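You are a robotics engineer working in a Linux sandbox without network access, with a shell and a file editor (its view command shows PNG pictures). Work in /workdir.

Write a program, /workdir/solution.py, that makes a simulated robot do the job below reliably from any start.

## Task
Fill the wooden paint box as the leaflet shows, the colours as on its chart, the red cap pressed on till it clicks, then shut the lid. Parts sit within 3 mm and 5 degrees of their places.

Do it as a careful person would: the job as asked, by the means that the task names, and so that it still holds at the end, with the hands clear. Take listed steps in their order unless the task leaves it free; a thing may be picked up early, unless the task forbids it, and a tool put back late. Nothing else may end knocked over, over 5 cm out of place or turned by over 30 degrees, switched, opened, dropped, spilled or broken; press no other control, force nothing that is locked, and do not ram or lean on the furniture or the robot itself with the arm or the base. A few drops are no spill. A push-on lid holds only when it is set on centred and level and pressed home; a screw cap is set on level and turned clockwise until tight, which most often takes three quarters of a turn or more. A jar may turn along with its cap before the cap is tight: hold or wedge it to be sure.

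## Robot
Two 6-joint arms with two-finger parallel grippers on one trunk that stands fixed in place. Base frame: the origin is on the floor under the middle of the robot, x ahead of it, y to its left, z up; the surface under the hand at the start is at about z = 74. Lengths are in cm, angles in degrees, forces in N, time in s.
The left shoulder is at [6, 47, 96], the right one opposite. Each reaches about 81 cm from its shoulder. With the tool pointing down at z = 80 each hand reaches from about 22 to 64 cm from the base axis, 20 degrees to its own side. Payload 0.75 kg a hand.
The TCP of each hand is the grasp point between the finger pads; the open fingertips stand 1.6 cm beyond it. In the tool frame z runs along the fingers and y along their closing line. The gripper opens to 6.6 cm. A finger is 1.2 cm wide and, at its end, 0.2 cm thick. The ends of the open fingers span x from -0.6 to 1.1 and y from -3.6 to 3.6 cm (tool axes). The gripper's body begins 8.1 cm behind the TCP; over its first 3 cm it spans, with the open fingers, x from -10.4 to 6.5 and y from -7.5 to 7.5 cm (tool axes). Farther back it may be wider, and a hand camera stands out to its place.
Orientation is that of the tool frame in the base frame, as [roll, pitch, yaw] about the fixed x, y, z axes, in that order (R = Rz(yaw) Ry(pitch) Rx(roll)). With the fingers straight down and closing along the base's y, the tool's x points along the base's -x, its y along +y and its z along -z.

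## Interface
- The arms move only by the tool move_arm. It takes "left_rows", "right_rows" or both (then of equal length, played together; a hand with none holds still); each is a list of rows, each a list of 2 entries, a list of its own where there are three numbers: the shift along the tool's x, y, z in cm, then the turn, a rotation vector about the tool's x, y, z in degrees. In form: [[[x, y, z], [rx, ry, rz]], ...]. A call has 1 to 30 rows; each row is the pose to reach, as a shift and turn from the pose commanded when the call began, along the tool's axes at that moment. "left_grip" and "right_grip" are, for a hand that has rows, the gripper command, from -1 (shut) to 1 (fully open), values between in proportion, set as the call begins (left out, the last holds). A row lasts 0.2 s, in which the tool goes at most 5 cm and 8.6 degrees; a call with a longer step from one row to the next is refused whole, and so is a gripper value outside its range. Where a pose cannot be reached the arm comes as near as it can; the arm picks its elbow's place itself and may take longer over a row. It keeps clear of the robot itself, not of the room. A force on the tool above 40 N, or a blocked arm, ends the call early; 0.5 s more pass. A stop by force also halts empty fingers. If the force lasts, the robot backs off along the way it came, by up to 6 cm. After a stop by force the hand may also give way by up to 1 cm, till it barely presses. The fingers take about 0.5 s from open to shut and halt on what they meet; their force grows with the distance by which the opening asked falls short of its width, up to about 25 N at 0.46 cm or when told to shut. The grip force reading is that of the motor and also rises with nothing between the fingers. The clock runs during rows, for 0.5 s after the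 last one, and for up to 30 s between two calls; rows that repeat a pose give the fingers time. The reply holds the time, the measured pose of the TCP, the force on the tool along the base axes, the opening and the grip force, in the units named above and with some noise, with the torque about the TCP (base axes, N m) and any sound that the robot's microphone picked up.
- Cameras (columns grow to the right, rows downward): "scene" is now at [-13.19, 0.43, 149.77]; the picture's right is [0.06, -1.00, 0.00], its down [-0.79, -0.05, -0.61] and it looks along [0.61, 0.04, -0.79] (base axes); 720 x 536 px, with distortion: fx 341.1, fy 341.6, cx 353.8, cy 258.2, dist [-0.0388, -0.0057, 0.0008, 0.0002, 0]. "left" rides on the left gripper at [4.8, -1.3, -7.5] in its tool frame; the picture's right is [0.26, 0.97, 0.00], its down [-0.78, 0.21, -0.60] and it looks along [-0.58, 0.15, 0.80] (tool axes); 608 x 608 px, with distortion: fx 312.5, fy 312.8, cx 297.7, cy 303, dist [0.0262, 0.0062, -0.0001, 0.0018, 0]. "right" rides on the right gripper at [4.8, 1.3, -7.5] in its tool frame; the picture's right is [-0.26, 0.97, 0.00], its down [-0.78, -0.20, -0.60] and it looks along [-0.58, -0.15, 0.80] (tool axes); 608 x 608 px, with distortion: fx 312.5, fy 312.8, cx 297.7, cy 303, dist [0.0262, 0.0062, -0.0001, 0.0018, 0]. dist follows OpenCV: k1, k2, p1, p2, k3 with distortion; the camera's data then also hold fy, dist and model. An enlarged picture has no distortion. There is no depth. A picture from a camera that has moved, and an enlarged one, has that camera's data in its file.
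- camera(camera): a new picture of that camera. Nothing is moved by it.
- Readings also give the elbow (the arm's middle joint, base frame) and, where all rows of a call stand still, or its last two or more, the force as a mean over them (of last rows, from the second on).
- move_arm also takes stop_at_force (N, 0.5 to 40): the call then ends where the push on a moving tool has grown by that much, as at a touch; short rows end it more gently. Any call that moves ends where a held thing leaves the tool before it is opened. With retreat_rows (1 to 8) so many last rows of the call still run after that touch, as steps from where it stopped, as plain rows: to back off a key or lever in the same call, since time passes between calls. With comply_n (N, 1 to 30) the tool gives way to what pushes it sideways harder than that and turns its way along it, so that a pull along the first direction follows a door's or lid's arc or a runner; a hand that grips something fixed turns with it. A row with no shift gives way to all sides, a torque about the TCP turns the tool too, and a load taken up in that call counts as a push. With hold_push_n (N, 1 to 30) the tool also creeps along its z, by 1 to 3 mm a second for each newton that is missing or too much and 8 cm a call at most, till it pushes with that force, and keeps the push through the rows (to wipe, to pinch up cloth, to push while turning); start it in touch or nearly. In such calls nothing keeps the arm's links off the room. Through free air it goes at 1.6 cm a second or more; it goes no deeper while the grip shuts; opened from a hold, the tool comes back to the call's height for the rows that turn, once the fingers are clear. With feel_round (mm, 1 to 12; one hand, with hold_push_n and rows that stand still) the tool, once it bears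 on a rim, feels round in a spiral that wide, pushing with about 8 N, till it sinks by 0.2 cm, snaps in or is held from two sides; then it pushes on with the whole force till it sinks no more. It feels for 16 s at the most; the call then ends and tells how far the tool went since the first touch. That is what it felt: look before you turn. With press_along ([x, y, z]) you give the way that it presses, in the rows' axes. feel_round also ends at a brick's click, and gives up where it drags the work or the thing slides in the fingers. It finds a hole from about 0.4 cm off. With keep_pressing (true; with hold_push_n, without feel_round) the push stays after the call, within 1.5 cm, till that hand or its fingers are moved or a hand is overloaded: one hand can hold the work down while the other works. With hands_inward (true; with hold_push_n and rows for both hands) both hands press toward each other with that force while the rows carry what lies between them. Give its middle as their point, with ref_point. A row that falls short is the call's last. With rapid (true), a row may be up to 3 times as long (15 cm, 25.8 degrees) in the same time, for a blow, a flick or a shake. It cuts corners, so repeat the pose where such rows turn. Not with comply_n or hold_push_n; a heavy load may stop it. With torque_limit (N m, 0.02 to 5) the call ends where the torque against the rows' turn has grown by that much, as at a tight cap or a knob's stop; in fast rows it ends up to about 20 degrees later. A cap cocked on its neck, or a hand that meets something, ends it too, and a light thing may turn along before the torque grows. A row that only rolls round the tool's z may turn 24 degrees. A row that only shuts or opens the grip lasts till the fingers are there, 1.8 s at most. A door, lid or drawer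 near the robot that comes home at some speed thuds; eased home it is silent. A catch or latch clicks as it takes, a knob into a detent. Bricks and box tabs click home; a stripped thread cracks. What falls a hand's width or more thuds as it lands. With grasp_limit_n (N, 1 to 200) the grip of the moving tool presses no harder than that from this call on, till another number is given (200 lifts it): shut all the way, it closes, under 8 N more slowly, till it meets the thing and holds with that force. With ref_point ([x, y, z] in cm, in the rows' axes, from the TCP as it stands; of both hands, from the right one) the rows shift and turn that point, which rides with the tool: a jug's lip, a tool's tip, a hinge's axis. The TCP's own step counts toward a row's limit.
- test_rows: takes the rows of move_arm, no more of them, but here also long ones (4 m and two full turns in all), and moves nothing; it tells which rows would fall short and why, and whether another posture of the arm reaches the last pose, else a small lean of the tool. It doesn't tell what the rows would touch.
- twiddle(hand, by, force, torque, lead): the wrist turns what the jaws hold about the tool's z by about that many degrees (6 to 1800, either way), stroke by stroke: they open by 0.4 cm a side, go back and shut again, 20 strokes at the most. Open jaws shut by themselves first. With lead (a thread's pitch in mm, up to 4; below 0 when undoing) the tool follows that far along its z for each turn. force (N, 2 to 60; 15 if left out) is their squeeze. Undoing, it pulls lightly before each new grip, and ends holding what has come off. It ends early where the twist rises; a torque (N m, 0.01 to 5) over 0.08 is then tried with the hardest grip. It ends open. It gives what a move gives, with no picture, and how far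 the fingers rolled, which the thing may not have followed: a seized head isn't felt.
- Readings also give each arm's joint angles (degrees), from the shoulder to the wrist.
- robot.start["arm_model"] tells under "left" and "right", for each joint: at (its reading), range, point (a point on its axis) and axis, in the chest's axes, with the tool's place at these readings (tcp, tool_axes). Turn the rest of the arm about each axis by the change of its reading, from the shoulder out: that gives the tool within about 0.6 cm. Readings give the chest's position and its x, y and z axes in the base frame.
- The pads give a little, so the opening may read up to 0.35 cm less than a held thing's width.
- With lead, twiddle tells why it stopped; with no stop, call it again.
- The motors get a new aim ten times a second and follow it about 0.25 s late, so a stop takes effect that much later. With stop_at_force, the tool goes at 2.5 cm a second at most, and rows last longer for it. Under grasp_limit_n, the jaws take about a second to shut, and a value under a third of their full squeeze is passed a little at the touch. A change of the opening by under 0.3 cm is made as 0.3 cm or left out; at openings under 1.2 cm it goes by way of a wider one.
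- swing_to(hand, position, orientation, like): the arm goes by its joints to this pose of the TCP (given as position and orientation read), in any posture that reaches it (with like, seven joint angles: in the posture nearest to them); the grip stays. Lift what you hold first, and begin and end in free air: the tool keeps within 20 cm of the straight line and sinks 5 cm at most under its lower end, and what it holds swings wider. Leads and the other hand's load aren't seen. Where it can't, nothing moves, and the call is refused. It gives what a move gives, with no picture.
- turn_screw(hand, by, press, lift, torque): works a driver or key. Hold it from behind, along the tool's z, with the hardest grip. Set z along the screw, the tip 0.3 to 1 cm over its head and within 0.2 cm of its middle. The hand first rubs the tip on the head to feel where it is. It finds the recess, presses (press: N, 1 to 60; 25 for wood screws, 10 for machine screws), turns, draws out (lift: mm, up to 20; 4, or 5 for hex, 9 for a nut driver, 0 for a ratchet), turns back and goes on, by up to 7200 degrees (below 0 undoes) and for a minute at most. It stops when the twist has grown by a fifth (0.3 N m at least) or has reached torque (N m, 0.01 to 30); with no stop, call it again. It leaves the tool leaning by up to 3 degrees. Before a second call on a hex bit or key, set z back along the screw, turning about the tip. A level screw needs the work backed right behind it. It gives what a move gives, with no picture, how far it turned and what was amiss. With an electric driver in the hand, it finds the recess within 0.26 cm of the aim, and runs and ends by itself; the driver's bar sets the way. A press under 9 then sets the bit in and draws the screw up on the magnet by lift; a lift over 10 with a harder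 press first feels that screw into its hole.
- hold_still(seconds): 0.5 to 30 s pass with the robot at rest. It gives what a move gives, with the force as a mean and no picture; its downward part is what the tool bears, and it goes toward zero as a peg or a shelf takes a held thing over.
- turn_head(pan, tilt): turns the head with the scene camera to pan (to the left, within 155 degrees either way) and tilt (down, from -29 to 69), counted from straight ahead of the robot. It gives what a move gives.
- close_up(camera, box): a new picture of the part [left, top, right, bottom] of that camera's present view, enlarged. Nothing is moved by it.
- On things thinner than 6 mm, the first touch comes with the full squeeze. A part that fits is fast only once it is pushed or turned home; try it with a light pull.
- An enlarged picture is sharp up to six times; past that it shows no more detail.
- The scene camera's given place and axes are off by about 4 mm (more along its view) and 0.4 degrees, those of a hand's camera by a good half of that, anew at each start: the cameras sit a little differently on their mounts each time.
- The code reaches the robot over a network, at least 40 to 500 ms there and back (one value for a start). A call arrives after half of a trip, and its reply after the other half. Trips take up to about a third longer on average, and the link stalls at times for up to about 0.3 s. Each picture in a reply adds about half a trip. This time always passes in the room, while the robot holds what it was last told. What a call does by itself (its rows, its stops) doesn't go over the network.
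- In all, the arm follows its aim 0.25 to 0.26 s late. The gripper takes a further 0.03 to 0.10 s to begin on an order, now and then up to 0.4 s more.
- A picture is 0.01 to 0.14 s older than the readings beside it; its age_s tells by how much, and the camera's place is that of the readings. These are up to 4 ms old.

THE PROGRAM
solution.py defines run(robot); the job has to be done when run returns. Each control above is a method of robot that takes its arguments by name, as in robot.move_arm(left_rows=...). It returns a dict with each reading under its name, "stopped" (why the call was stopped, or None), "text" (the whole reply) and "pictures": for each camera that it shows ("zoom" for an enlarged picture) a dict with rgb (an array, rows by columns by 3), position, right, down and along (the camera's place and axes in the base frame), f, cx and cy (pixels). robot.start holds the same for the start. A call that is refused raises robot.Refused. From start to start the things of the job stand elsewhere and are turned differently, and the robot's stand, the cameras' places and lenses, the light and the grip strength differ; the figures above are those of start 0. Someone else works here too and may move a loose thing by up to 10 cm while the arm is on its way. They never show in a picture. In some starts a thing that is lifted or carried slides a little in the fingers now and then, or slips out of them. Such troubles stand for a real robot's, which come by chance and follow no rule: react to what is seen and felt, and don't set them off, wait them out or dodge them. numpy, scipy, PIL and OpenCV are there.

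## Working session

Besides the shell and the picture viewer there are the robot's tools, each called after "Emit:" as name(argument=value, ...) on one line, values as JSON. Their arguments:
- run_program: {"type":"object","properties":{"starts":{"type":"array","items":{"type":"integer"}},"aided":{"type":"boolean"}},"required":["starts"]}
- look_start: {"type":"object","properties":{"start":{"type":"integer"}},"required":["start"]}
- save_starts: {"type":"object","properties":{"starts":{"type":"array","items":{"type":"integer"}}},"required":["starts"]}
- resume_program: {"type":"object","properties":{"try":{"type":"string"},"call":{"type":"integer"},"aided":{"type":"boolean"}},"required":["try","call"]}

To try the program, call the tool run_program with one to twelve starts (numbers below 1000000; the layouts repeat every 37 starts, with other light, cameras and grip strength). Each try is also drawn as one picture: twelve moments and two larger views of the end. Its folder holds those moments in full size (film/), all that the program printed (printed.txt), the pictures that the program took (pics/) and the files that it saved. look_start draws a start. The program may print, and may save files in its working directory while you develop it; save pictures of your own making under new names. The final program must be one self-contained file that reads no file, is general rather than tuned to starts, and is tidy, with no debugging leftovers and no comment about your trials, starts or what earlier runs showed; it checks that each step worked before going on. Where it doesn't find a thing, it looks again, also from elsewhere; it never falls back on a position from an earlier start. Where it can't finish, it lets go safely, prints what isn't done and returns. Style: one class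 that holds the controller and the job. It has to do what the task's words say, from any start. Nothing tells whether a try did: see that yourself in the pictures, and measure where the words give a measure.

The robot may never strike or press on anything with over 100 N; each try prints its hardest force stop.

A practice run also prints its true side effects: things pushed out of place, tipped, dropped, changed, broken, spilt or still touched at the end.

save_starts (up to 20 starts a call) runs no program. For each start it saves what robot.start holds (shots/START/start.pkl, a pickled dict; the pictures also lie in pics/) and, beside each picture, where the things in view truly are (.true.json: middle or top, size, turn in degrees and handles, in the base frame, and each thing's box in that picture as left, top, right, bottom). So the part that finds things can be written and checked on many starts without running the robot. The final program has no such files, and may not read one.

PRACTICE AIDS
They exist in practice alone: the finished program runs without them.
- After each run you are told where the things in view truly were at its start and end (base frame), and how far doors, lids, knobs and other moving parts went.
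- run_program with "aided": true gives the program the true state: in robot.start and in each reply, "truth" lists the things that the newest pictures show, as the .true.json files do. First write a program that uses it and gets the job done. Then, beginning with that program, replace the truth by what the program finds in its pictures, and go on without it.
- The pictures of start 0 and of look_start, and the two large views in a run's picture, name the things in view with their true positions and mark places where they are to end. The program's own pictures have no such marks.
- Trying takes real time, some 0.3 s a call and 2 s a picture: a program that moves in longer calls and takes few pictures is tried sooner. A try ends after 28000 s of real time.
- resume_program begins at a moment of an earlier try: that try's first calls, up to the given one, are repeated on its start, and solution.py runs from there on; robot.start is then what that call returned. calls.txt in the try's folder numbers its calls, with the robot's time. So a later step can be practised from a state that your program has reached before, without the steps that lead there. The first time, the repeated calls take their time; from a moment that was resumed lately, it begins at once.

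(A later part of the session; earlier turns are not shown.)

```bash
cd /workdir; cat /tmp/bash_jobs.1000/26feb4674a8b/stdout; cat /tmp/bash_jobs.1000/26feb4674a8b/rc; wc -l src/*.py; cat src/60_job.py | head -420
```

```text
    53 src/00_head.py
   184 src/10_geom.py
   279 src/20_fit.py
   121 src/30_models.py
   258 src/40_parts.py
  1100 src/60_job.py
  1995 total
class PaintBoxJob:
    """The controller of both arms, and the job. A step that can't go on raises RuntimeError."""

    def __init__(self, robot):
        self.robot = robot
        self.state = dict(robot.start)
        self.random = np.random.default_rng(0)
        self.lenses = {camera: view_of(picture) for camera, picture in robot.start['pictures'].items()}
        self.arms = {hand: Record(errors=np.zeros(len(ERROR_SPREAD)), mount=np.eye(4), aim=None, trim=np.zeros(6),
                                  camera=inv(self.reading(hand)) @ self.lenses[hand].pose,
                                  synced=False, astir=False, load=None, grasp=None) for hand in HANDS}
        self.box = None
        self.home = None
        self.lid = LID_OPEN
        self.room = None
        self.poses = {}
        self.placed = []
        self.refuted = []
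        self.setbacks = 0
        self.clicked = False

    # Readings and pictures.

    def call(self, control, **arguments):
        try:
            self.state.update(getattr(self.robot, control)(**arguments))
        except self.robot.Refused as refusal:
            raise RuntimeError(f'{control} was refused: {refusal}') from None
        self.clicked |= any(sound in self.state['text'].partition('heard')[2] for sound in ('click', 'snap'))
        return self.state

    def reading(self, hand):
        axes = Rotation.from_euler('xyz', self.state[f'{hand}_orientation'], degrees=True)
        return pose(self.state[f'{hand}_position'], axes.as_matrix())

    def angles(self, hand, T=None):
        """The joint readings now, or those at which the tool truly has the pose T."""
        return backward(hand, self.reading(hand)) if T is None else true_angles(hand, self.arms[hand].errors, T)

    def tool(self, hand):
        """Where the tool truly is."""
        return true_pose(hand, self.arms[hand].errors, self.angles(hand))

    def opening(self, hand):
        return self.state[f'{hand}_width']

    def lens(self, hand, tool):
        """A hand's camera as it stands with the tool at this pose."""
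        arm = self.arms[hand]
        return Record(**{**vars(self.lenses[hand]), 'pose': tool @ arm.mount @ arm.camera})

    def look(self, camera, points=None):
        """A new picture with the camera's true pose, enlarged on the points if some are given."""
        if camera in HANDS and self.arms[camera].astir:
            self.call('hold_still', seconds=2.0 if self.angles(camera)[2] < STRETCHED else 0.5)
            self.arms[camera].astir = False
        if points is None:
            view = view_of(self.call('camera', camera=camera)['pictures'][camera])
        else:
            lens = self.lens(camera, self.tool(camera)) if camera in HANDS else self.lenses[camera]
            size = np.array(lens.image.shape[1::-1])
            uv = np.clip(pixels(lens, points), 0, size)
            half = size / 2 * np.clip((np.ptp(uv, axis=0) / size).max(), 1 / 6, 0.99)
            middle = np.clip((uv.min(0) + uv.max(0)) / 2, half, size - half)
            box = [int(edge) for edge in np.r_[middle - half, middle + half]]
            view = view_of(self.call('close_up', camera=camera, box=box)['pictures']['zoom'])
        view.cast = self.lenses[camera].cast
        if camera in HANDS:
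            arm = self.arms[camera]
            view.angles = backward(camera, view.pose @ inv(arm.camera))
            view.tool = true_pose(camera, arm.errors, view.angles)
            view.pose = view.tool @ arm.mount @ arm.camera
            view.hidden = mask_of(view, finger_shapes(view.tool, self.opening(camera)))
        return view

    # Moving.

    def sync(self, hand):
        """Makes the commanded pose a known one; the hand is in free air."""
        arm, q = self.arms[hand], self.angles(hand)
        arm.aim = forward(hand, q - droop(q)[0])
        self.call('swing_to', hand=hand, position=arm.aim[:3, 3].tolist(), like=list(self.state[f'{hand}_joint angles']),
                  orientation=Rotation.from_matrix(arm.aim[:3, :3]).as_euler('xyz', degrees=True).tolist())
        arm.synced = True

    def send(self, hand, aims, opening=None, **options):
        """Plays commanded poses; tells why the arm stopped early, if it did."""
        arm = self.arms[hand]
        arm.astir = True
        rows = [T for A, B in zip([arm.aim] + aims, aims) for T in between(A, B, 4.8, 8.2)]
        if opening is not None:
            options[f'{hand}_grip'] = float(np.clip(2 * opening / FULL_OPENING - 1, -1, 1))
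        for first in range(0, len(rows), 30):
            steps = [inv(arm.aim) @ T for T in rows[first:first + 30]]
            options[f'{hand}_rows'] = [[T[:3, 3].tolist(), rotvec(T).tolist()] for T in steps]
            stopped = self.call('move_arm', **options)['stopped']
            arm.synced &= 'out of reach' not in self.state['text']
            if stopped:
                arm.aim, arm.synced = self.reading(hand), False
                break
            arm.aim = rows[first:first + 30][-1]
        if arm.load and self.opening(hand) < 0.5 * min(PARTS[arm.load].size):
            name, arm.load = arm.load, None
            self.poses[name] = self.tool(hand) @ inv(arm.grasp)
            raise RuntimeError(f'the {name} slipped out of the fingers')
        return stopped

    def play(self, hand, poses, pushes=None, **options):
        """Takes the true tool through the poses, allowing for the joints' droop and friction."""
        arm, q = self.arms[hand], self.angles(hand)
        sense, aims = np.zeros(6), []
        for i, T in enumerate(poses):
            goal = self.angles(hand, T)
            if pushes is not None:
                goal = goal + give(hand, goal, pushes[i])
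            sense = np.where(np.abs(goal - q) > 0.04, np.clip((goal - q) / 0.15, -1, 1), sense)
            sag, band = droop(goal)
            aims.append(forward(hand, goal - sag + sense * band + arm.trim))
            q = goal
        return self.send(hand, aims, **options)

    def move(self, hand, T, step=2.5, **options):
        """Goes straight to a pose."""
        return self.play(hand, between(self.tool(hand), T, step, 2.2 * step), **options)

    def settle(self, hand, T, within=0.12, tries=4):
        """Brings the fingertips to a pose in free air by the readings; tells how far off they are."""
        arm = self.arms[hand]
        for attempt in range(tries + 1):
            error = inv(T) @ self.tool(hand)
            off = max(norm(carry(error, TIP) - TIP), 0.12 * norm(rotvec(error)))
            if off < within or attempt == tries or self.move(hand, T):
                return off
            arm.trim += np.clip(0.5 * (self.angles(hand, T) - self.angles(hand)), -0.3, 0.3)

    def grip(self, hand, opening, **options):
        """Opens or shuts the fingers where the hand is."""
        self.send(hand, [self.arms[hand].aim] * 3, opening, **options)
        return self.opening(hand)

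    def part_blocks(self, *but):
        """The loose parts and those in the box, as blocks."""
        poses = {**self.poses, **{name: self.box @ seat_of(name) for name in self.placed}}
        return [(T, PARTS[name].size) for name, T in poses.items() if name not in but]

    def obstacles(self, *but):
        """The plinth, the box's deck and lid and the parts, as blocks."""
        blocks = [plinth()] + self.part_blocks(*but)
        if self.box is not None:
            blocks += lid_walls(self.box, self.lid) + box_blocks(self.box)[:1] * ('deck' not in but)
        return blocks

    def outline(self, hand):
        """Points on the gripper and on what it holds, in the tool frame."""
        arm = self.arms[hand]
        points = list(gripper_points(self.opening(hand)))
        if arm.load:
            points.append(carry(inv(arm.grasp), hull_points(PARTS[arm.load].size)))
        return np.vstack(points)

    def free_run(self, hand, path, points, blocks, margin, start=None, spare=1.0):
        """How many of these poses the arm can pass smoothly, with the points clear of the blocks."""
        last = start
        for done, T in enumerate(path):
            q = self.angles(hand, T)
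            if (slack(q) < spare or last is not None and np.abs(q - last).max() > 40
                    or gap(np.vstack([carry(T, points), forearm_points(hand, q)]), blocks) < margin):
                return done
            last = q
        return len(path)

    def route(self, hand, goal, floor):
        """A free way up, across with nothing lower than the floor, and down to the goal."""
        start, points, blocks = self.tool(hand), self.outline(hand), self.obstacles(self.arms[hand].load)
        margin = 0.7 if self.arms[hand].errors.any() else 2.5
        near_start, near_goal = (min(margin, gap(carry(T, points), blocks) - 0.15) for T in (start, goal))
        spare = min(0.0, slack(self.angles(hand)) - 0.5)
        middle = (start[:2, 3] + goal[:2, 3]) / 2
        vias = [None] + list(middle + self.random.uniform((-22, -18), (8, 18), (40, 2)))

        def length(option):
            rise, via, spin = option
            spots = np.array([start[:2, 3]] + [via] * (via is not None) + [goal[:2, 3]])
            over_floor = self.arms[hand].load is not None and via is not None and via[0] < self.room.front + 4
            return norm(np.diff(spots, axis=0)).sum() + 5 * rise + 0.01 * abs(spin) + 100 * over_floor

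        options = [(rise, via, spin) for rise in (0, 1, 3, 8, 14, 20) for via in vias for spin in (0, 360, -360)]
        for rise, via, spin in sorted(options, key=length):
            a, b = (drawn_in(hand, raised(T, max(0, floor + rise - carry(T, points)[:, 2].min()))) for T in (start, goal))
            path = [start]
            for leg, room in ((between(start, a), near_start),
                              ([drawn_in(hand, T) for T in sweep(a, b, via, spin)], min(near_start, near_goal)),
                              (between(b, goal), near_goal)):
                if self.free_run(hand, leg, points, blocks, room, self.angles(hand, path[-1]), spare) < len(leg):
                    break
                path += leg
            else:
                return path[1:]
        raise RuntimeError(f'the {hand} arm has no free way')

    def travel(self, hand, goal, floor=TABLE + 5, **options):
        """Goes to a pose by a free way."""
        arm = self.arms[hand]
        if not arm.synced:
            self.sync(hand)
        arm.trim[:] = 0
        stopped = self.play(hand, self.route(hand, goal, floor), **options)
        if stopped:
            raise RuntimeError(f'the {hand} arm was stopped on its way: {stopped}')
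        if not arm.synced:
            self.sync(hand)

    def park(self, hand):
        """Takes an arm out of the scene camera's view and out of the other arm's way."""
        goal = pose((27, -SENSE[hand] * 58, 101), leaning(180, -10))
        if norm(self.tool(hand)[:3, 3] - goal[:3, 3]) > 4:
            self.travel(hand, goal, TABLE + 8)

    # Finding the box, and by it the arms' errors.

    def deck_model(self, step=0.25):
        """The edge model of the box's lower half with the parts that are in it."""
        def edges(eye):
            found = [deck_edges(eye, self.placed, step)]
            for name in self.placed:
                own = moved(seat_of(name), PARTS[name].edges(eye - seat_of(name)[:3, 3]))
                found.append(own[own[:, 2] > 0.1][::int(step / 0.05)])
            found = np.vstack(found)
            for name in self.placed:
                found = found[~behind(found[:, :3], eye, seat_of(name), PARTS[name].size, -0.15)]
            return found

        return edges

    def shift_box(self, box):
        """Notes that the box has a new pose, and with it the loose parts that lie on it."""
        self.poses = {name: box @ inv(self.box) @ T if self.over_box(T) else T for name, T in self.poses.items()}
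        self.box = box

    def find_box(self):
        """Finds the box in the scene camera's view, with both arms out of the way."""
        for hand in HANDS:
            self.park(hand)
        for area in ((25, 70, -24, 20), (20, 75, -50, 0), (20, 75, 0, 50)):
            view = self.look('scene', np.array([(x, y, DECK) for x in area[:2] for y in np.add(area[2:], (-8, 8))]))
            guesses = search(view, self.deck_model(0.7), area, DECK, np.arange(0, 360, 3), 4)
            fits = [fit(view, guess.pose, self.deck_model(), freedom(np.eye(4), (0.3, 0.3, 0), (0, 0, 2)))
                    for guess in guesses]
            best = max(fits, key=lambda found: found.count)
            if best.met > 0.45:
                return self.shift_box(best.pose)
        raise RuntimeError('the box is not to be seen')

    def viewpoints(self, hand, points, tries):
        """Tool poses above the lid's height, those from which most of the points show first."""
        options, body = [], np.vstack(gripper_points(FULL_OPENING))
        middle = np.r_[points.mean(0)[:2], DECK]
        for _ in range(tries):
            x, y, z, azimuth, lean, roll = self.random.uniform((-20, -20, 21, 0, -15, -20), (10, 20, 26, 360, 40, 20))
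            T = pose(middle + (x, y, z), leaning(azimuth, lean) @ turn(X, roll))
            q = self.angles(hand, T)
            if slack(q) < 4 or abs(q[3]) > 70 or carry(T, body)[:, 2].min() < DECK + 18:
                continue
            lens = self.lens(hand, T)
            uv = pixels(lens, points)
            free = inside(lens, uv, 30) & ((uv[:, 1] < 210) | (np.abs(uv[:, 0] - 304) < 90))
            free &= ~behind(points, lens.pose[:3, 3], *box_blocks(self.box)[1], 0.5)
            options.append(Record(pose=T, hand=hand, share=free.mean(), posture=q * (2, 1, 1, 1.5, 1.5, 0.7),
                                  distance=norm(lens.pose[:3, 3] - middle)))
        return sorted(options, key=lambda option: option.distance / 200 - option.share)

    def tour(self, hand, count):
        """Tool poses from which the deck shows, as unlike each other as may be."""
        options = self.viewpoints(hand, carry(self.box, deck_edges(20 * Z, step=1.5)[:, :3]), 4000)
        options = options[:max(4 * count, len(options) // 5)]
        chosen = options[:1]
        while len(chosen) < min(count, len(options)):
            chosen.append(max(options, key=lambda option: min(norm(option.posture - other.posture) for other in chosen)))
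        return [option.pose for option in sorted(chosen, key=lambda option: option.posture[5])]

    def calibrate(self, hand):
        """Learns how the camera sits by the fingers, and its colour cast and the arm's errors by views of the box."""
        arm = self.arms[hand]
        for _ in range(3):
            box, sightings, mounts, casts = self.box, [], [], []
            for T in self.tour(hand, 7):
                self.travel(hand, T, DECK + 18, opening=FULL_OPENING)
                view = self.look(hand)
                found = fit(view, box, self.deck_model(), freedom(inv(box) @ view.tool, 0.6, 3.5))
                if found.met > 0.6:
                    sightings.append((view.angles, inv(view.pose) @ found.pose))
                    casts.append(cast_of(view, found.pose))
                view.pose, view.hidden = arm.camera, 0 * view.hidden
                fingers = fit(view, np.eye(4), finger_edges, freedom(arm.camera, (0.17, 0.17, 0.25), 0.25))
                if fingers.met > 0.7:
                    mounts.append(np.r_[fingers.pose[:3, 3], rotvec(fingers.pose)])
            self.find_box()
            if len(sightings) < 5 or not mounts or shift_between(box, self.box) > 0.5:
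                continue
            middle = np.median(mounts, 0)
            mount = inv(pose(middle[:3], turn(middle[3:])))

            def misses(errors):
                poses = [inv(box) @ true_pose(hand, errors, q) @ mount @ arm.camera @ seen for q, seen in sightings]
                return np.array([np.r_[T[:3, 3] / 0.08, rotvec(T) / 0.2] for T in poses])

            errors = least_squares(lambda e: np.r_[misses(e).ravel(), e / ERROR_SPREAD], arm.errors,
                                   loss='soft_l1', f_scale=2).x
            if (np.abs(misses(errors)).max(1) < 3).sum() >= 5:
                arm.errors, arm.mount, self.lenses[hand].cast = errors, mount, np.median(casts, 0)
                return
        raise RuntimeError(f'the {hand} arm could not be calibrated')

    def sight_box(self, hand, view=None):
        """Corrects the box's pose from a hand's camera; tells whether the box was where it should be."""
        view = view or self.look(hand)
        near, whole = carry(inv(self.box) @ view.tool, TIP) * (1, 1, 0), self.deck_model(0.15)

        def model(eye):
            edges = whole(eye)
            return edges[norm(edges[:, :3] - near) < 10]

        tries = [(self.box, freedom(pose(near), (off, off, 0.2), (0.3, 0.3, 3.5 * off))) for off in (0.3, 0.6)]
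        best = best_fit(view, model, tries, 0.85, 2.0)
        self.note('box', 'box', view, best, self.box)
        if best.met < 0.6 or best.count < 60:
            return False
        self.box = best.pose
        return True

    def require_box(self, hand, view, T, size):
        """Corrects the box's pose from a picture with a part before it, or else from a wider one."""
        for wider in (False, True):
            view = self.look(hand) if wider else Record(**vars(view))
            view.hidden = np.maximum(view.hidden, mask_of(view, [carry(T, hull_points(size))]))
            if self.sight_box(hand, view):
                return
        raise RuntimeError('the box is not where it was')

    # Bringing the box within both arms' reach.

    def survey_room(self):
        """Finds the table's free stretch round the box: its front edge, its right and left limits."""
        view, scale = self.look('scene'), 3
        self.lenses['scene'].cast = cast = cast_of(view, self.box)
        x, y = self.box[:2, 3]
        points, image, _ = plan_view(view, (15, x + 14, y - 32, y + 32), TABLE, scale)
        flat_points, eye = points.reshape(-1, 3), view.pose[:3, 3]
        hidden = np.any([behind(flat_points, eye, *block, 1.2) for block in box_blocks(self.box)], 0)
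        hidden = hidden.reshape(points.shape[:2])
        hue = np.log(cv2.medianBlur(image, 5) / cast + 8)
        hue -= hue.mean(2, keepdims=True)
        beside = cv2.dilate(hidden.astype(np.uint8), np.ones((5 * scale,) * 2)).astype(bool) & ~hidden
        colours = hue[beside][::5]
        mat = colours[(norm(colours[:, None] - colours[::5]) < 0.08).sum(1).argmax()]
        share = hue @ mat / (mat @ mat)
        free = (share > 0.5) & (norm(hue - share[..., None] * mat) < 0.6 * norm(mat))
        xs, ys = points[:, 0, 0], points[0, :, 1]
        rows = (free | hidden)[:, np.abs(ys - y) < 10].mean(1) > 0.6
        front = xs[np.convolve(rows, np.ones(2 * scale), 'valid').argmax()]
        within = (xs > front + 3) & (xs < front + 30)
        taken = (~free & ~hidden)[within].mean(0) > 0.12
        right, left = ys[taken & (ys < y - 6)].max(initial=y - 25), ys[taken & (ys > y + 6)].min(initial=y + 25)
        self.room = Record(front=front, right=right, left=left)

    def in_room(self, x, y, yaw):
        """The box's pose nearest to this one that stands well on the table and clear of everything."""
        base, lid = (carry(T, hull_points(size)) for T, size in box_blocks(flat(0, 0, DECK, yaw)))
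        points = np.vstack([base, lid])
        sides = points[points[:, 2] < DECK + 0.5, 1]
        low, high = self.room.right + 1 - sides.min(), self.room.left - 1 - sides.max()
        weight = (base.mean(0) + lid.mean(0)) / 2
        x = max(x, self.room.front + 9 - min(weight[0], 0), PLINTH_FRONT + 2 - points[points[:, 2] < PLINTH_TOP, 0].min())
        return flat(x, np.clip(y, low, high) if low < high else (low + high) / 2, DECK, yaw)

    def trouble_at(self, place, urgent):
        """How hard the rest of the job, and above all the urgent part, would be with the box at a place."""
        trial = copy(self)
        trial.box, trial.home, trial.poses, trial.placed = place, place, dict(self.poses), list(self.placed)
        ease = min(trial.lid_stroke(place, *ends).ease for ends in ((LID_OPEN, LID_HALF), (LID_HALF, 0)))
        trouble = 20 * np.exp(-ease / 5) + 300 * (ease < 0.5) + 0.01 * abs(wrap(yaw_of(place) - yaw_of(self.box)))
        for name in sorted((name for name in ORDER if name in self.poses), key=lambda name: name != urgent):
            trouble += min(trial.plan(name).cost, 35) ** 2 / (2 if name == urgent else 15)
            trial.placed.append(name)
            del trial.poses[name]
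        self.note('goal', 'box', place[:2, 3].round(1), round(yaw_of(place)), round(ease, 1), round(trouble, 1))
        return trouble

    def best_place(self, urgent=None):
        """The pose of the box, open toward the paints, in which the parts, the pockets and the lid are best reached."""
        places = []
        for yaw, y in product((-95, -110, -125), np.linspace(self.room.right, self.room.left, 3)):
            place = self.in_room(39.5, y, yaw)
            places += [place] * all(shift_between(place, other) > 2 for other in places)
        return min(places, key=lambda place: self.trouble_at(place, urgent))

    def box_path(self, overhang):
        """The poses through which the box slides home; it turns where it hangs little over the table's edge."""
        here = flat(*self.box[:2, 3], DECK, yaw_of(self.box))
        spin = wrap(yaw_of(self.home) - yaw_of(here))
        yaws = yaw_of(here) + np.linspace(0, spin, int(abs(spin) / 5) + 2)
        extent = max(np.abs(turn(Z, yaw)[0, :2]) @ (BOX_LENGTH / 2, BOX_WIDTH / 2) for yaw in yaws)
        x = max(min(self.room.front + extent - overhang, here[0, 3]), self.home[0, 3])
        path = [here]
        for T in [self.in_room(x, self.home[1, 3], yaw) for yaw in yaws] + [self.home]:
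            path += between(path[-1], T, 1.5)
        return path[1:]

    def best_stroke(self, path):
        """The hand and the hold that take the box farthest along the path."""
        best, lid = None, box_blocks(np.eye(4))[1:]
        filling = [(seat_of(name), PARTS[name].size) for name in self.placed]
        for (x, y), azimuths, span in pinches():
            points = np.vstack(gripper_points(span + 1.6))
            for azimuth, lean, hand in product(azimuths, (-15, 0, 10, 20, 30, 38), HANDS):
                hold = tips_at((x, y, 0.45 * np.sin(np.radians(abs(lean))) - 0.6), leaning(azimuth, lean))
                if (gap(carry(hold, points), lid) < 1.0 or gap(carry(hold, points), filling) < 0.1
                        or slack(self.angles(hand, raised(self.box @ hold, 4))) < 1):
                    continue
                done, last = -1, Nonecat: /tmp/bash_jobs.1000/26feb4674a8b/rc: No such file or directory
```

```bash
cd /workdir; sed -n 420,780p src/60_job.py
```

```text
                done, last = -1, None
                for box in [self.box] + path:
                    if not self.free_run(hand, [box @ hold], points, [plinth(), box_blocks(box)[1]], 1.0, last):
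                        break
                    done, last = done + 1, self.angles(hand, box @ hold)
                merit = done - 0.2 * np.hypot(x, y - 3) - 0.04 * abs(lean - 10)
                if done > 0 and (best is None or merit > best.merit):
                    best = Record(merit=merit, hand=hand, hold=hold, span=span, path=path[:done])
        if best is None:
            raise RuntimeError('the box is out of reach')
        return best

    def slide_box(self, stroke):
        """Takes hold of the box and slides it along a stroke."""
        hand, hold, arm = stroke.hand, stroke.hold, self.arms[stroke.hand]
        planned = self.box
        self.travel(hand, raised(self.box @ hold, 3.5), opening=min(stroke.span + 1.8, FULL_OPENING))
        if not self.sight_box(hand) or shift_between(planned, self.box) > 1.5:
            return
        self.settle(hand, raised(self.box @ hold, 1.0), 0.2)
        self.move(hand, self.box @ hold, 0.5)
        self.settle(hand, self.box @ hold, 0.15, 2)
        self.note('stroke', hand, hold[:3, 3], carry(hold, TIP), stroke.span, len(stroke.path))
        if abs(self.grip(hand, 0, grasp_limit_n=200) - stroke.span) < 0.5:
            hold, done = raised(inv(self.box) @ self.tool(hand), 0.15), 0
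            for _ in range(len(stroke.path)):
                lag = shift_between(self.tool(hand), stroke.path[max(done - 1, 0)] @ hold)
                if done == len(stroke.path) and lag < 0.8:
                    break
                onward = stroke.path[done:done + 2] if lag < 3 else []
                done += len(onward)
                poses = [box @ hold for box in onward or stroke.path[done - 1:done]]
                stopped = self.play(hand, poses)
                self.note('slide', hand, done, 'lag %.1f' % lag, self.angles(hand, poses[-1]) - self.angles(hand), arm.trim, self.opening(hand), self.state[hand + '_contact_force'], show(inv(poses[-1]) @ self.tool(hand)))
                if stopped or abs(self.opening(hand) - stroke.span) > 0.6:
                    break
                behind_by = self.angles(hand, poses[-1]) - self.angles(hand)
                arm.trim = np.clip(arm.trim + 0.5 * behind_by, -MOST_TRIM, MOST_TRIM)
        arm.trim[:] = 0
        self.shift_box(self.tool(hand) @ inv(hold))
        self.move(hand, self.tool(hand))
        self.grip(hand, stroke.span + 1.2)
        self.move(hand, drawn_in(hand, raised(self.tool(hand), 3)), 1)

    def fetch_box(self, play):
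        """Slides the box home, where both arms can work in it, unless it is there but for some play."""
        for attempt in range(ATTEMPTS):
            off = inv(self.home) @ self.box
            if max(norm(off[:2, 3]), abs(yaw_of(off)) / 4) < play + 0.2 * attempt:
                return
            try:
                self.slide_box(self.best_stroke(self.box_path(2.5 + 0.7 * attempt)))
            except RuntimeError as setback:
                print(f'Trying again: {setback}.')
                self.free_hands()
            self.find_box()
            self.note('got', 'box', show(self.box), show(self.home))

    # Finding the parts.

    def assign(self, tiles, names, tumbled, decoys):
        """Notes where parts lie: those that stand upright and show plainly, or any that may be made out."""
        pans = [name for name in names if name in COLOURS]
        for group in [pans] * bool(pans) + [[name] for name in reversed(names) if name not in pans]:
            part = ANY_PAN if len(group) > 1 else PARTS[group[0]]
            rests = attitudes(part) + askew(part) if tumbled else [np.eye(4)]
            least = 0.45 if len(rests) > 1 else 0.35 if tumbled else 0.68
            taken = self.part_blocks(*group) + decoys
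            found = [seen for rest in rests for seen in sightings(tiles, part, rest, len(group) + 3, taken)]
            options = [(seen.merit - 2 * discord(seen.view, PARTS[name], seen.pose), name, seen)
                       for name, seen in product(group, found)]
            self.note('merit', group, options)
            chosen = {}
            for merit, name, seen in sorted(options, key=lambda option: -option[0]):
                if merit > least and name not in chosen and all(norm(seen.spot - spot) > 2 for spot in chosen.values()):
                    chosen[name] = seen.spot
                    self.poses[name] = self.grounded(seen.pose, seen.view.pose[:3, 3])

    def spot(self, tiles, wanted, decoys=(), tumbled=True):
        """Finds the wanted parts in tiles, and tells whether it found all.

        The other pans are found anew, so that none is taken for another.
        """
        pans = [name for name in COLOURS if name in self.poses and name not in wanted and set(wanted) & set(COLOURS)]
        self.assign(tiles, wanted + pans, False, list(decoys))
        if tumbled:
            self.assign(tiles, [name for name in wanted if name not in self.poses], True, list(decoys))
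        return all(name in self.poses for name in wanted)

    def over_box(self, T):
        return (np.abs(carry(inv(self.box), T[:3, 3])[:2]) < (BOX_LENGTH / 2, BOX_WIDTH / 2)).all()

    def grounded(self, T, eye):
        """A pose as it is seen from the eye, brought up along the line of sight if it lies on the box."""
        sight = eye - T[:3, 3]
        lifted = pose(sight * (BOX_HEIGHT - 0.8) / sight[2]) @ T
        return lifted if self.over_box(lifted) else T

    def part_model(self, name, T):
        """The edge model of a part that lies at T, without what the deck hides of it."""
        def edges(eye):
            found = PARTS[name].edges(eye)
            points, eye = (carry(inv(self.box) @ T, p) for p in (found[:, :3], eye))
            passing = (points + (eye - points) * (points[:, 2:] / (points[:, 2:] - eye[2])))[:, :2]
            x, y, length, width = POCKETS.get(name, POCKETS['pot'])
            through = (np.abs(passing - (x, y)) < (length / 2 - 0.05, width / 2 - 0.05)).all(1)
            return found[(points[:, 2] > 0.1) | through & (PARTS[name].period == 360)]

        return edges if self.over_box(T) else PARTS[name].edges

    def cells(self, size):
        """Splits the mat into cells (front, back, right, left) of at most this size."""
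        room = self.room
        xs, ys = (np.linspace(low, high, int((high - low) / size) + 2)
                  for low, high in ((room.front - 3, room.front + 35), (room.right - 35, room.left + 32)))
        return [(*x, *y) for x, y in product(zip(xs, xs[1:]), zip(ys, ys[1:]))]

    def tile(self, camera, cell):
        """A picture of a cell, with what the lid hides marked in it."""
        view = self.look(camera, np.array(list(product(np.add(cell[:2], (-3, 3)), np.add(cell[2:], (-3, 3)), [DECK]))))
        lid, size = box_blocks(self.box)[1]
        view.hidden = np.maximum(view.hidden, mask_of(view, [carry(lid, hull_points(size))]))
        return view, cell

    def survey(self, names, decoys=()):
        """Looks for parts all over the mat with the scene camera; tells whether it found all."""
        for hand in HANDS:
            self.park(hand)
        return self.spot([self.tile('scene', cell) for cell in self.cells(27)], names, decoys)

    def overlook(self, points):
        """Takes the hand that gets the best view of the points over them, and gives that hand, if any."""
        options = [option for hand in HANDS for option in self.viewpoints(hand, points, 600)[:1]]
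        best = max(options, key=lambda option: option.share, default=None)
        if best is None or best.share < 0.3:
            return None
        self.park(HANDS[best.hand == 'left'])
        self.travel(best.hand, best.pose, TABLE + 8, opening=FULL_OPENING)
        return best.hand

    def scout(self, name, cell, decoys):
        """Looks for a part in a cell with a hand's camera; tells whether it found it."""
        hand = self.overlook(np.array(list(product(np.linspace(*cell[:2], 4), np.linspace(*cell[2:], 4), [DECK]))))
        return hand is not None and self.spot([self.tile(hand, cell)], [name], decoys)

    def locate(self, name):
        """Looks for a part again: round where it was, all over the mat, and cell by cell from the hands."""
        x, y = self.poses.pop(name, self.box)[:2, 3]
        decoys = [(T, (1, 1, 3)) for other, T in self.refuted if other == name]
        cells = sorted(self.cells(13), key=lambda cell: np.hypot(np.mean(cell[:2]) - x, np.mean(cell[2:]) - y))
        return (self.spot([self.tile('scene', (x - 13, x + 13, y - 13, y + 13))], [name], decoys, tumbled=False)
                or self.scout(name, (x - 6, x + 6, y - 6, y + 6), decoys[:-1])
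                or len(decoys) < 4 and self.survey([name], decoys)
                or any(self.scout(name, cell, decoys) for cell in cells))

    def look_at(self, hand, T, size, margin):
        """A hand camera's picture, enlarged on a block and a margin round it."""
        return self.look(hand, carry(raised(T, -margin / 2), hull_points(np.add(size, (2 * margin, 2 * margin, margin)))))

    def sight_part(self, hand, name, off):
        """Corrects a loose part's pose from a hand's camera; tells whether it lies about where it should."""
        part, guess = PARTS[name], self.poses[name]
        view = self.look_at(hand, guess, part.size, 0.6 + 2.5 * off)
        sight = unit(self.lenses['scene'].pose[:3, 3] - guess[:3, 3])
        tries = [(pose(shift * sight) @ guess, leeway(part, (0.7 * off, 0.7 * off, 0.5 * off), 1, 8 * off))
                 for shift in (0, off, -off)] + [(guess, leeway(part, 1.3 * off, 20 * off, 12 * off))]
        found = best_fit(view, self.part_model(name, guess), tries, 0.8)
        again = fit(view, found.pose, self.part_model(name, found.pose), leeway(part, 0.4 * off, 20 * off, 6 * off))
        found = again if again.met > found.met + 0.04 else found
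        self.note('sight', name, view, found, guess)
        if (found.met < 0.5 or found.count < 30 or discord(view, part, found.pose) > 0.3
                or shift_between(guess, found.pose, 0) > 4 * off + 0.3):
            return False
        self.poses[name] = found.pose
        return True

    def note(self, *what):
        pass

    # Choosing how to take hold.

    def strain(self, hand, poses, points, blocks):
        """What speaks against these tool poses: joints near their ends, things near the gripper."""
        cost = 0.0
        for T in poses:
            q = self.angles(hand, T)
            if slack(q) < 2:
                return np.inf
            fingers, body = (carry(T, part) for part in points)
            wide = min(gap(np.vstack([body, forearm_points(hand, q)]), blocks), body[:, 2].min() - TABLE - 1)
            close = min(gap(fingers, blocks), fingers[:, 2].min() - TABLE)
            if wide < 0.3 or close < -0.15:
                return np.inf
            cost = max(cost, 6 * np.exp(-slack(q) / 8) + 4 * max(0, 1.3 - wide) + np.interp(close, (-0.15, 0.2, 0.35), (22, 1.8, 0)))
        return cost

    def surroundings(self, name, T):
        """What the fingers must keep off round a part that lies at T, as blocks."""
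        lowest = carry(T, hull_points(PARTS[name].size))[:, 2].min()
        ground = flat(*T[:2, 3], min(lowest, BOARD) - 5.1), (8, 8, 5)
        return self.obstacles(name) + [ground]

    def hold_costs(self, name, T=None):
        """The cost of each hold (hand, azimuth, lean) on a part that lies at T, or that goes into the box."""
        part, blocks = PARTS[name], [] if T is None else self.surroundings(name, T)
        costs = np.full((2, len(part.azimuths), len(LEANS)), np.inf)
        for (i, hand), (j, azimuth), (k, lean) in product(*map(enumerate, (HANDS, part.azimuths, LEANS))):
            grasp = grasp_of(part, azimuth, lean)
            tool = (self.box @ seat_of(name) if T is None else T) @ grasp
            if tool[2, 2] > -0.68 or abs(tool[2, 1]) > 0.55 or slack(self.angles(hand, raised(tool, 4))) < 0:
                continue
            if T is None:
                costs[i, j, k] = self.corners(hand, name, grasp)[0][0]
            else:
                costs[i, j, k] = self.strain(hand, [tool], gripper_points(width_in(part, grasp) + 0.9), blocks)
            costs[i, j, k] += (lean / 25) ** 2 / 2 + 6 * (1 + tool[2, 2])
        return costs

    def corners(self, hand, name, grasp):
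        """The costs of taking a part into its place in this grasp, each with the corner that goes first."""
        points = gripper_points(width_in(PARTS[name], grasp) + 0.3)
        blocks = self.obstacles(name, 'deck', 'pot' if name == 'cap' else name)
        drift = self.box[:3, :3].T @ (self.box[:3, 3] - self.home[:3, 3])
        stages = (-0.3, PARTS[name].bite, 1), (0, depth_of(name) - 0.1, 1), (0.05, depth_of(name) - 0.1, 0.2)
        options = []
        for corner in product((1, -1), (1,) if PARTS[name].period == 360 else (1, -1)):
            poses = [self.box @ entry(name, corner, *stage) @ grasp for stage in stages]
            options.append((self.strain(hand, poses, points, blocks) + 0.15 * way_of(name, corner) @ drift, corner))
        return sorted(options)

    def resting_places(self, name, count):
        """Poses where a part may be put down on its way: astride the brush's slot, and some on the bare mat."""
        part, room, shape = PARTS[name], self.room, hull_points(PARTS[name].size)
        rests = attitudes(part) if tilt_of(self.poses[name]) > 60 else [np.eye(4)]
        on_deck = [self.box @ flat(x, -5.3, 0) @ rest for x, rest in product((-10, 0), rests)
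                   if np.ptp(carry(rest, shape)[:, 1]) > 3]
        on_mat = []
        for _ in range(40 * count):
            x, y, yaw = self.random.uniform((room.front + 2, room.right, 0), (room.front + 30, room.left, 360))
            place = flat(x, y, TABLE, yaw) @ rests[len(on_mat) % len(rests)]
            points = carry(place, shape)
            if (len(on_mat) < count and gap(points, self.obstacles(name)) > 2.5 and points[:, 0].min() > room.front
                    and room.right + 1.5 < points[:, 1].min() and points[:, 1].max() < room.left - 1.5):
                on_mat.append(place)
        return on_mat + [place for place in on_deck if gap(carry(place, shape), self.part_blocks(name)) > 0.3]

    def plan(self, name):
        """The hand and grasp for a part, and where to put it down first if no grasp takes it well into the box."""
        part = PARTS[name]
        step = 360 // len(part.azimuths)

        def link(here, there):
            costs = np.array([np.roll(here, -yaw // step, 1) + there for yaw in range(0, 360, part.period)])
            return costs.min(), np.unravel_index(costs.argmin(), costs.shape)

        start, T = min(((self.hold_costs(name, T), T) for T in rolls_of(part, self.poses[name])), key=lambda option: option[0].min())
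        end = 1.3 * self.hold_costs(name)
        start = start + self.random.uniform(0, 2 * max(self.setbacks - 1, 0), start.shape[:2] + (1,))
        cost, choice, place = *link(start, end), None
        for count, bearable in ((0, 4), (30, 12)):
            if cost > start.min() + bearable:
                places = self.resting_places(name, count)
                tables = [self.hold_costs(name, place) for place in places]
                last = [link(table, end)[0] for table in tables]
                for table, spot, direct in zip(tables, places, last):
                    onward = min([direct] + [link(table, other)[0] + DETOUR + rest for other, rest in zip(tables, last)])
                    first, how = link(start, table)
                    if first + DETOUR + onward < cost:
                        cost, choice, place = first + DETOUR + onward, how, spot
        turned, hand, azimuth, lean = choice
        self.poses[name] = T @ flat(0, 0, 0, turned * part.period)
        return Record(hand=HANDS[hand], grasp=grasp_of(part, part.azimuths[azimuth], LEANS[lean]), place=place, cost=cost)

    # Taking a part and putting it in.

    def approach(self, name):
        """Brings a hand over a part and measures the part from there; gives the plan that fits it."""
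        for _ in range(3):
            plan = self.plan(name)
            if plan.cost > 20:
                self.home = self.best_place(name)
                self.fetch_box(1.0)
                plan = self.plan(name)
            self.note('plan', name, plan)
            if plan.cost == np.inf:
                raise RuntimeError(f'no hold was found for the {name}')
            hand, points = plan.hand, gripper_points(width_in(PARTS[name], plan.grasp) + 0.9)
            self.park(HANDS[hand == 'left'])
            self.travel(hand, raised(self.poses[name] @ plan.grasp, 4), TABLE + 4, opening=FULL_OPENING)
            if not self.sight_part(hand, name, 0.5):
                self.refuted.append((name, flat(*carry(self.poses[name], PARTS[name].size[2] / 2 * Z)[:2], TABLE)))
                raise RuntimeError(f'the {name} is not where it was')
            fingers = carry(self.poses[name] @ plan.grasp, points[0])
            for other, T in list(self.poses.items()):
                if other != name and gap(fingers, [(T, PARTS[other].size)]) < 0.9:
                    self.sight_part(hand, other, 0.4)
            if self.strain(hand, [self.poses[name] @ plan.grasp], points, self.surroundings(name, self.poses[name])) < 8:
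                break
        return plan

    def take(self, name, hand, grasp):
        """Picks a part up from close above it."""
        part, arm, blocks = PARTS[name], self.arms[hand], self.surroundings(name, self.poses[name])
        width = width_in(part, grasp)
        opening = max(width + np.array([0.9, 1.2, 1.6]), key=lambda opening: min(
            (opening - width) / 2, gap(carry(self.poses[name] @ grasp, gripper_points(opening)[0]), blocks)))
        self.move(hand, raised(self.poses[name] @ grasp, 1.6), opening=opening)
        if not self.sight_part(hand, name, 0.15):
            raise RuntimeError(f'the {name} has moved')
        goal = self.poses[name] @ grasp
        self.settle(hand, raised(goal, 1.0), 0.2, 2)
        self.move(hand, goal, 0.5)
        if self.settle(hand, goal, 0.15, 3) > 0.4:
            raise RuntimeError(f'the fingers did not get round the {name}')
        held = inv(self.tool(hand)) @ self.poses[name]
        self.note('grip', name, inv(goal) @ self.tool(hand))
        if not 0.6 * width < self.grip(hand, 0, grasp_limit_n=part.force) < width + 0.3:
            self.grip(hand, opening)
            raise RuntimeError(f'the {name} was not gripped')
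        if part.period != 30:
            held = about(TIP, turn(np.degrees(np.cross(held[:3, :3] @ grasp[:3, 1], Y)))) @ held
        arm.load, arm.grasp = name, inv(pose(-carry(held, part.pinch * Z)[1] * Y) @ held)
        self.move(hand, drawn_in(hand, raised(self.tool(hand), 3)), 1.0)

    def sight_load(self, hand, view):
        """Measures how the held part sits in the fingers; tells whether it was seen there."""
        arm, part = self.arms[hand], PARTS[self.arms[hand].load]
        guess = view.tool @ inv(arm.grasp)
        found = fit(view, guess, part.edges, leeway(part, 0.08, 2, 1))
        if found.met < 0.7:
            slid = fit(view, guess, part.edges, leeway(part, 0.3, 8, 4))
            found = slid if slid.met > found.met + 0.08 else found
        self.note('load', arm.load, view, found, guess)
        if found.met > 0.4:
            arm.grasp = inv(found.pose) @ view.tool
        return found.met > 0.4

    def sight_pocket(self, hand):
        """Measures the held part and the box round its place in one picture."""
        arm = self.arms[hand]
        size = PARTS[arm.load].size
        view = self.look_at(hand, self.box @ seat_of(arm.load), size, 3.5)
        if not self.sight_load(hand, view):
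            raise RuntimeError(f'the {arm.load} does not sit in the fingers as it should')
        self.require_box(hand, view, view.tool @ inv(arm.grasp), size)

    def let_go(self, hand, play):
        """Opens the fingers a little, with no push left on them, and lifts the hand off."""
        arm = self.arms[hand]
        name, self.poses[arm.load], arm.load = arm.load, self.tool(hand) @ inv(arm.grasp), None
        arm.trim[:] = 0
        self.move(hand, self.tool(hand))
        self.grip(hand, width_in(PARTS[name], arm.grasp) + 2 * play)
        self.move(hand, raised(self.tool(hand), 1.2), 0.4)
        self.move(hand, drawn_in(hand, raised(self.tool(hand), 2.5)), opening=FULL_OPENING)

    def set_down(self, hand, place):
        """Puts the held part down on the table or on the box."""
        arm, box = self.arms[hand], self.box
        size = PARTS[arm.load].size
        self.travel(hand, raised(place @ arm.grasp, 2), TABLE + 4)
```

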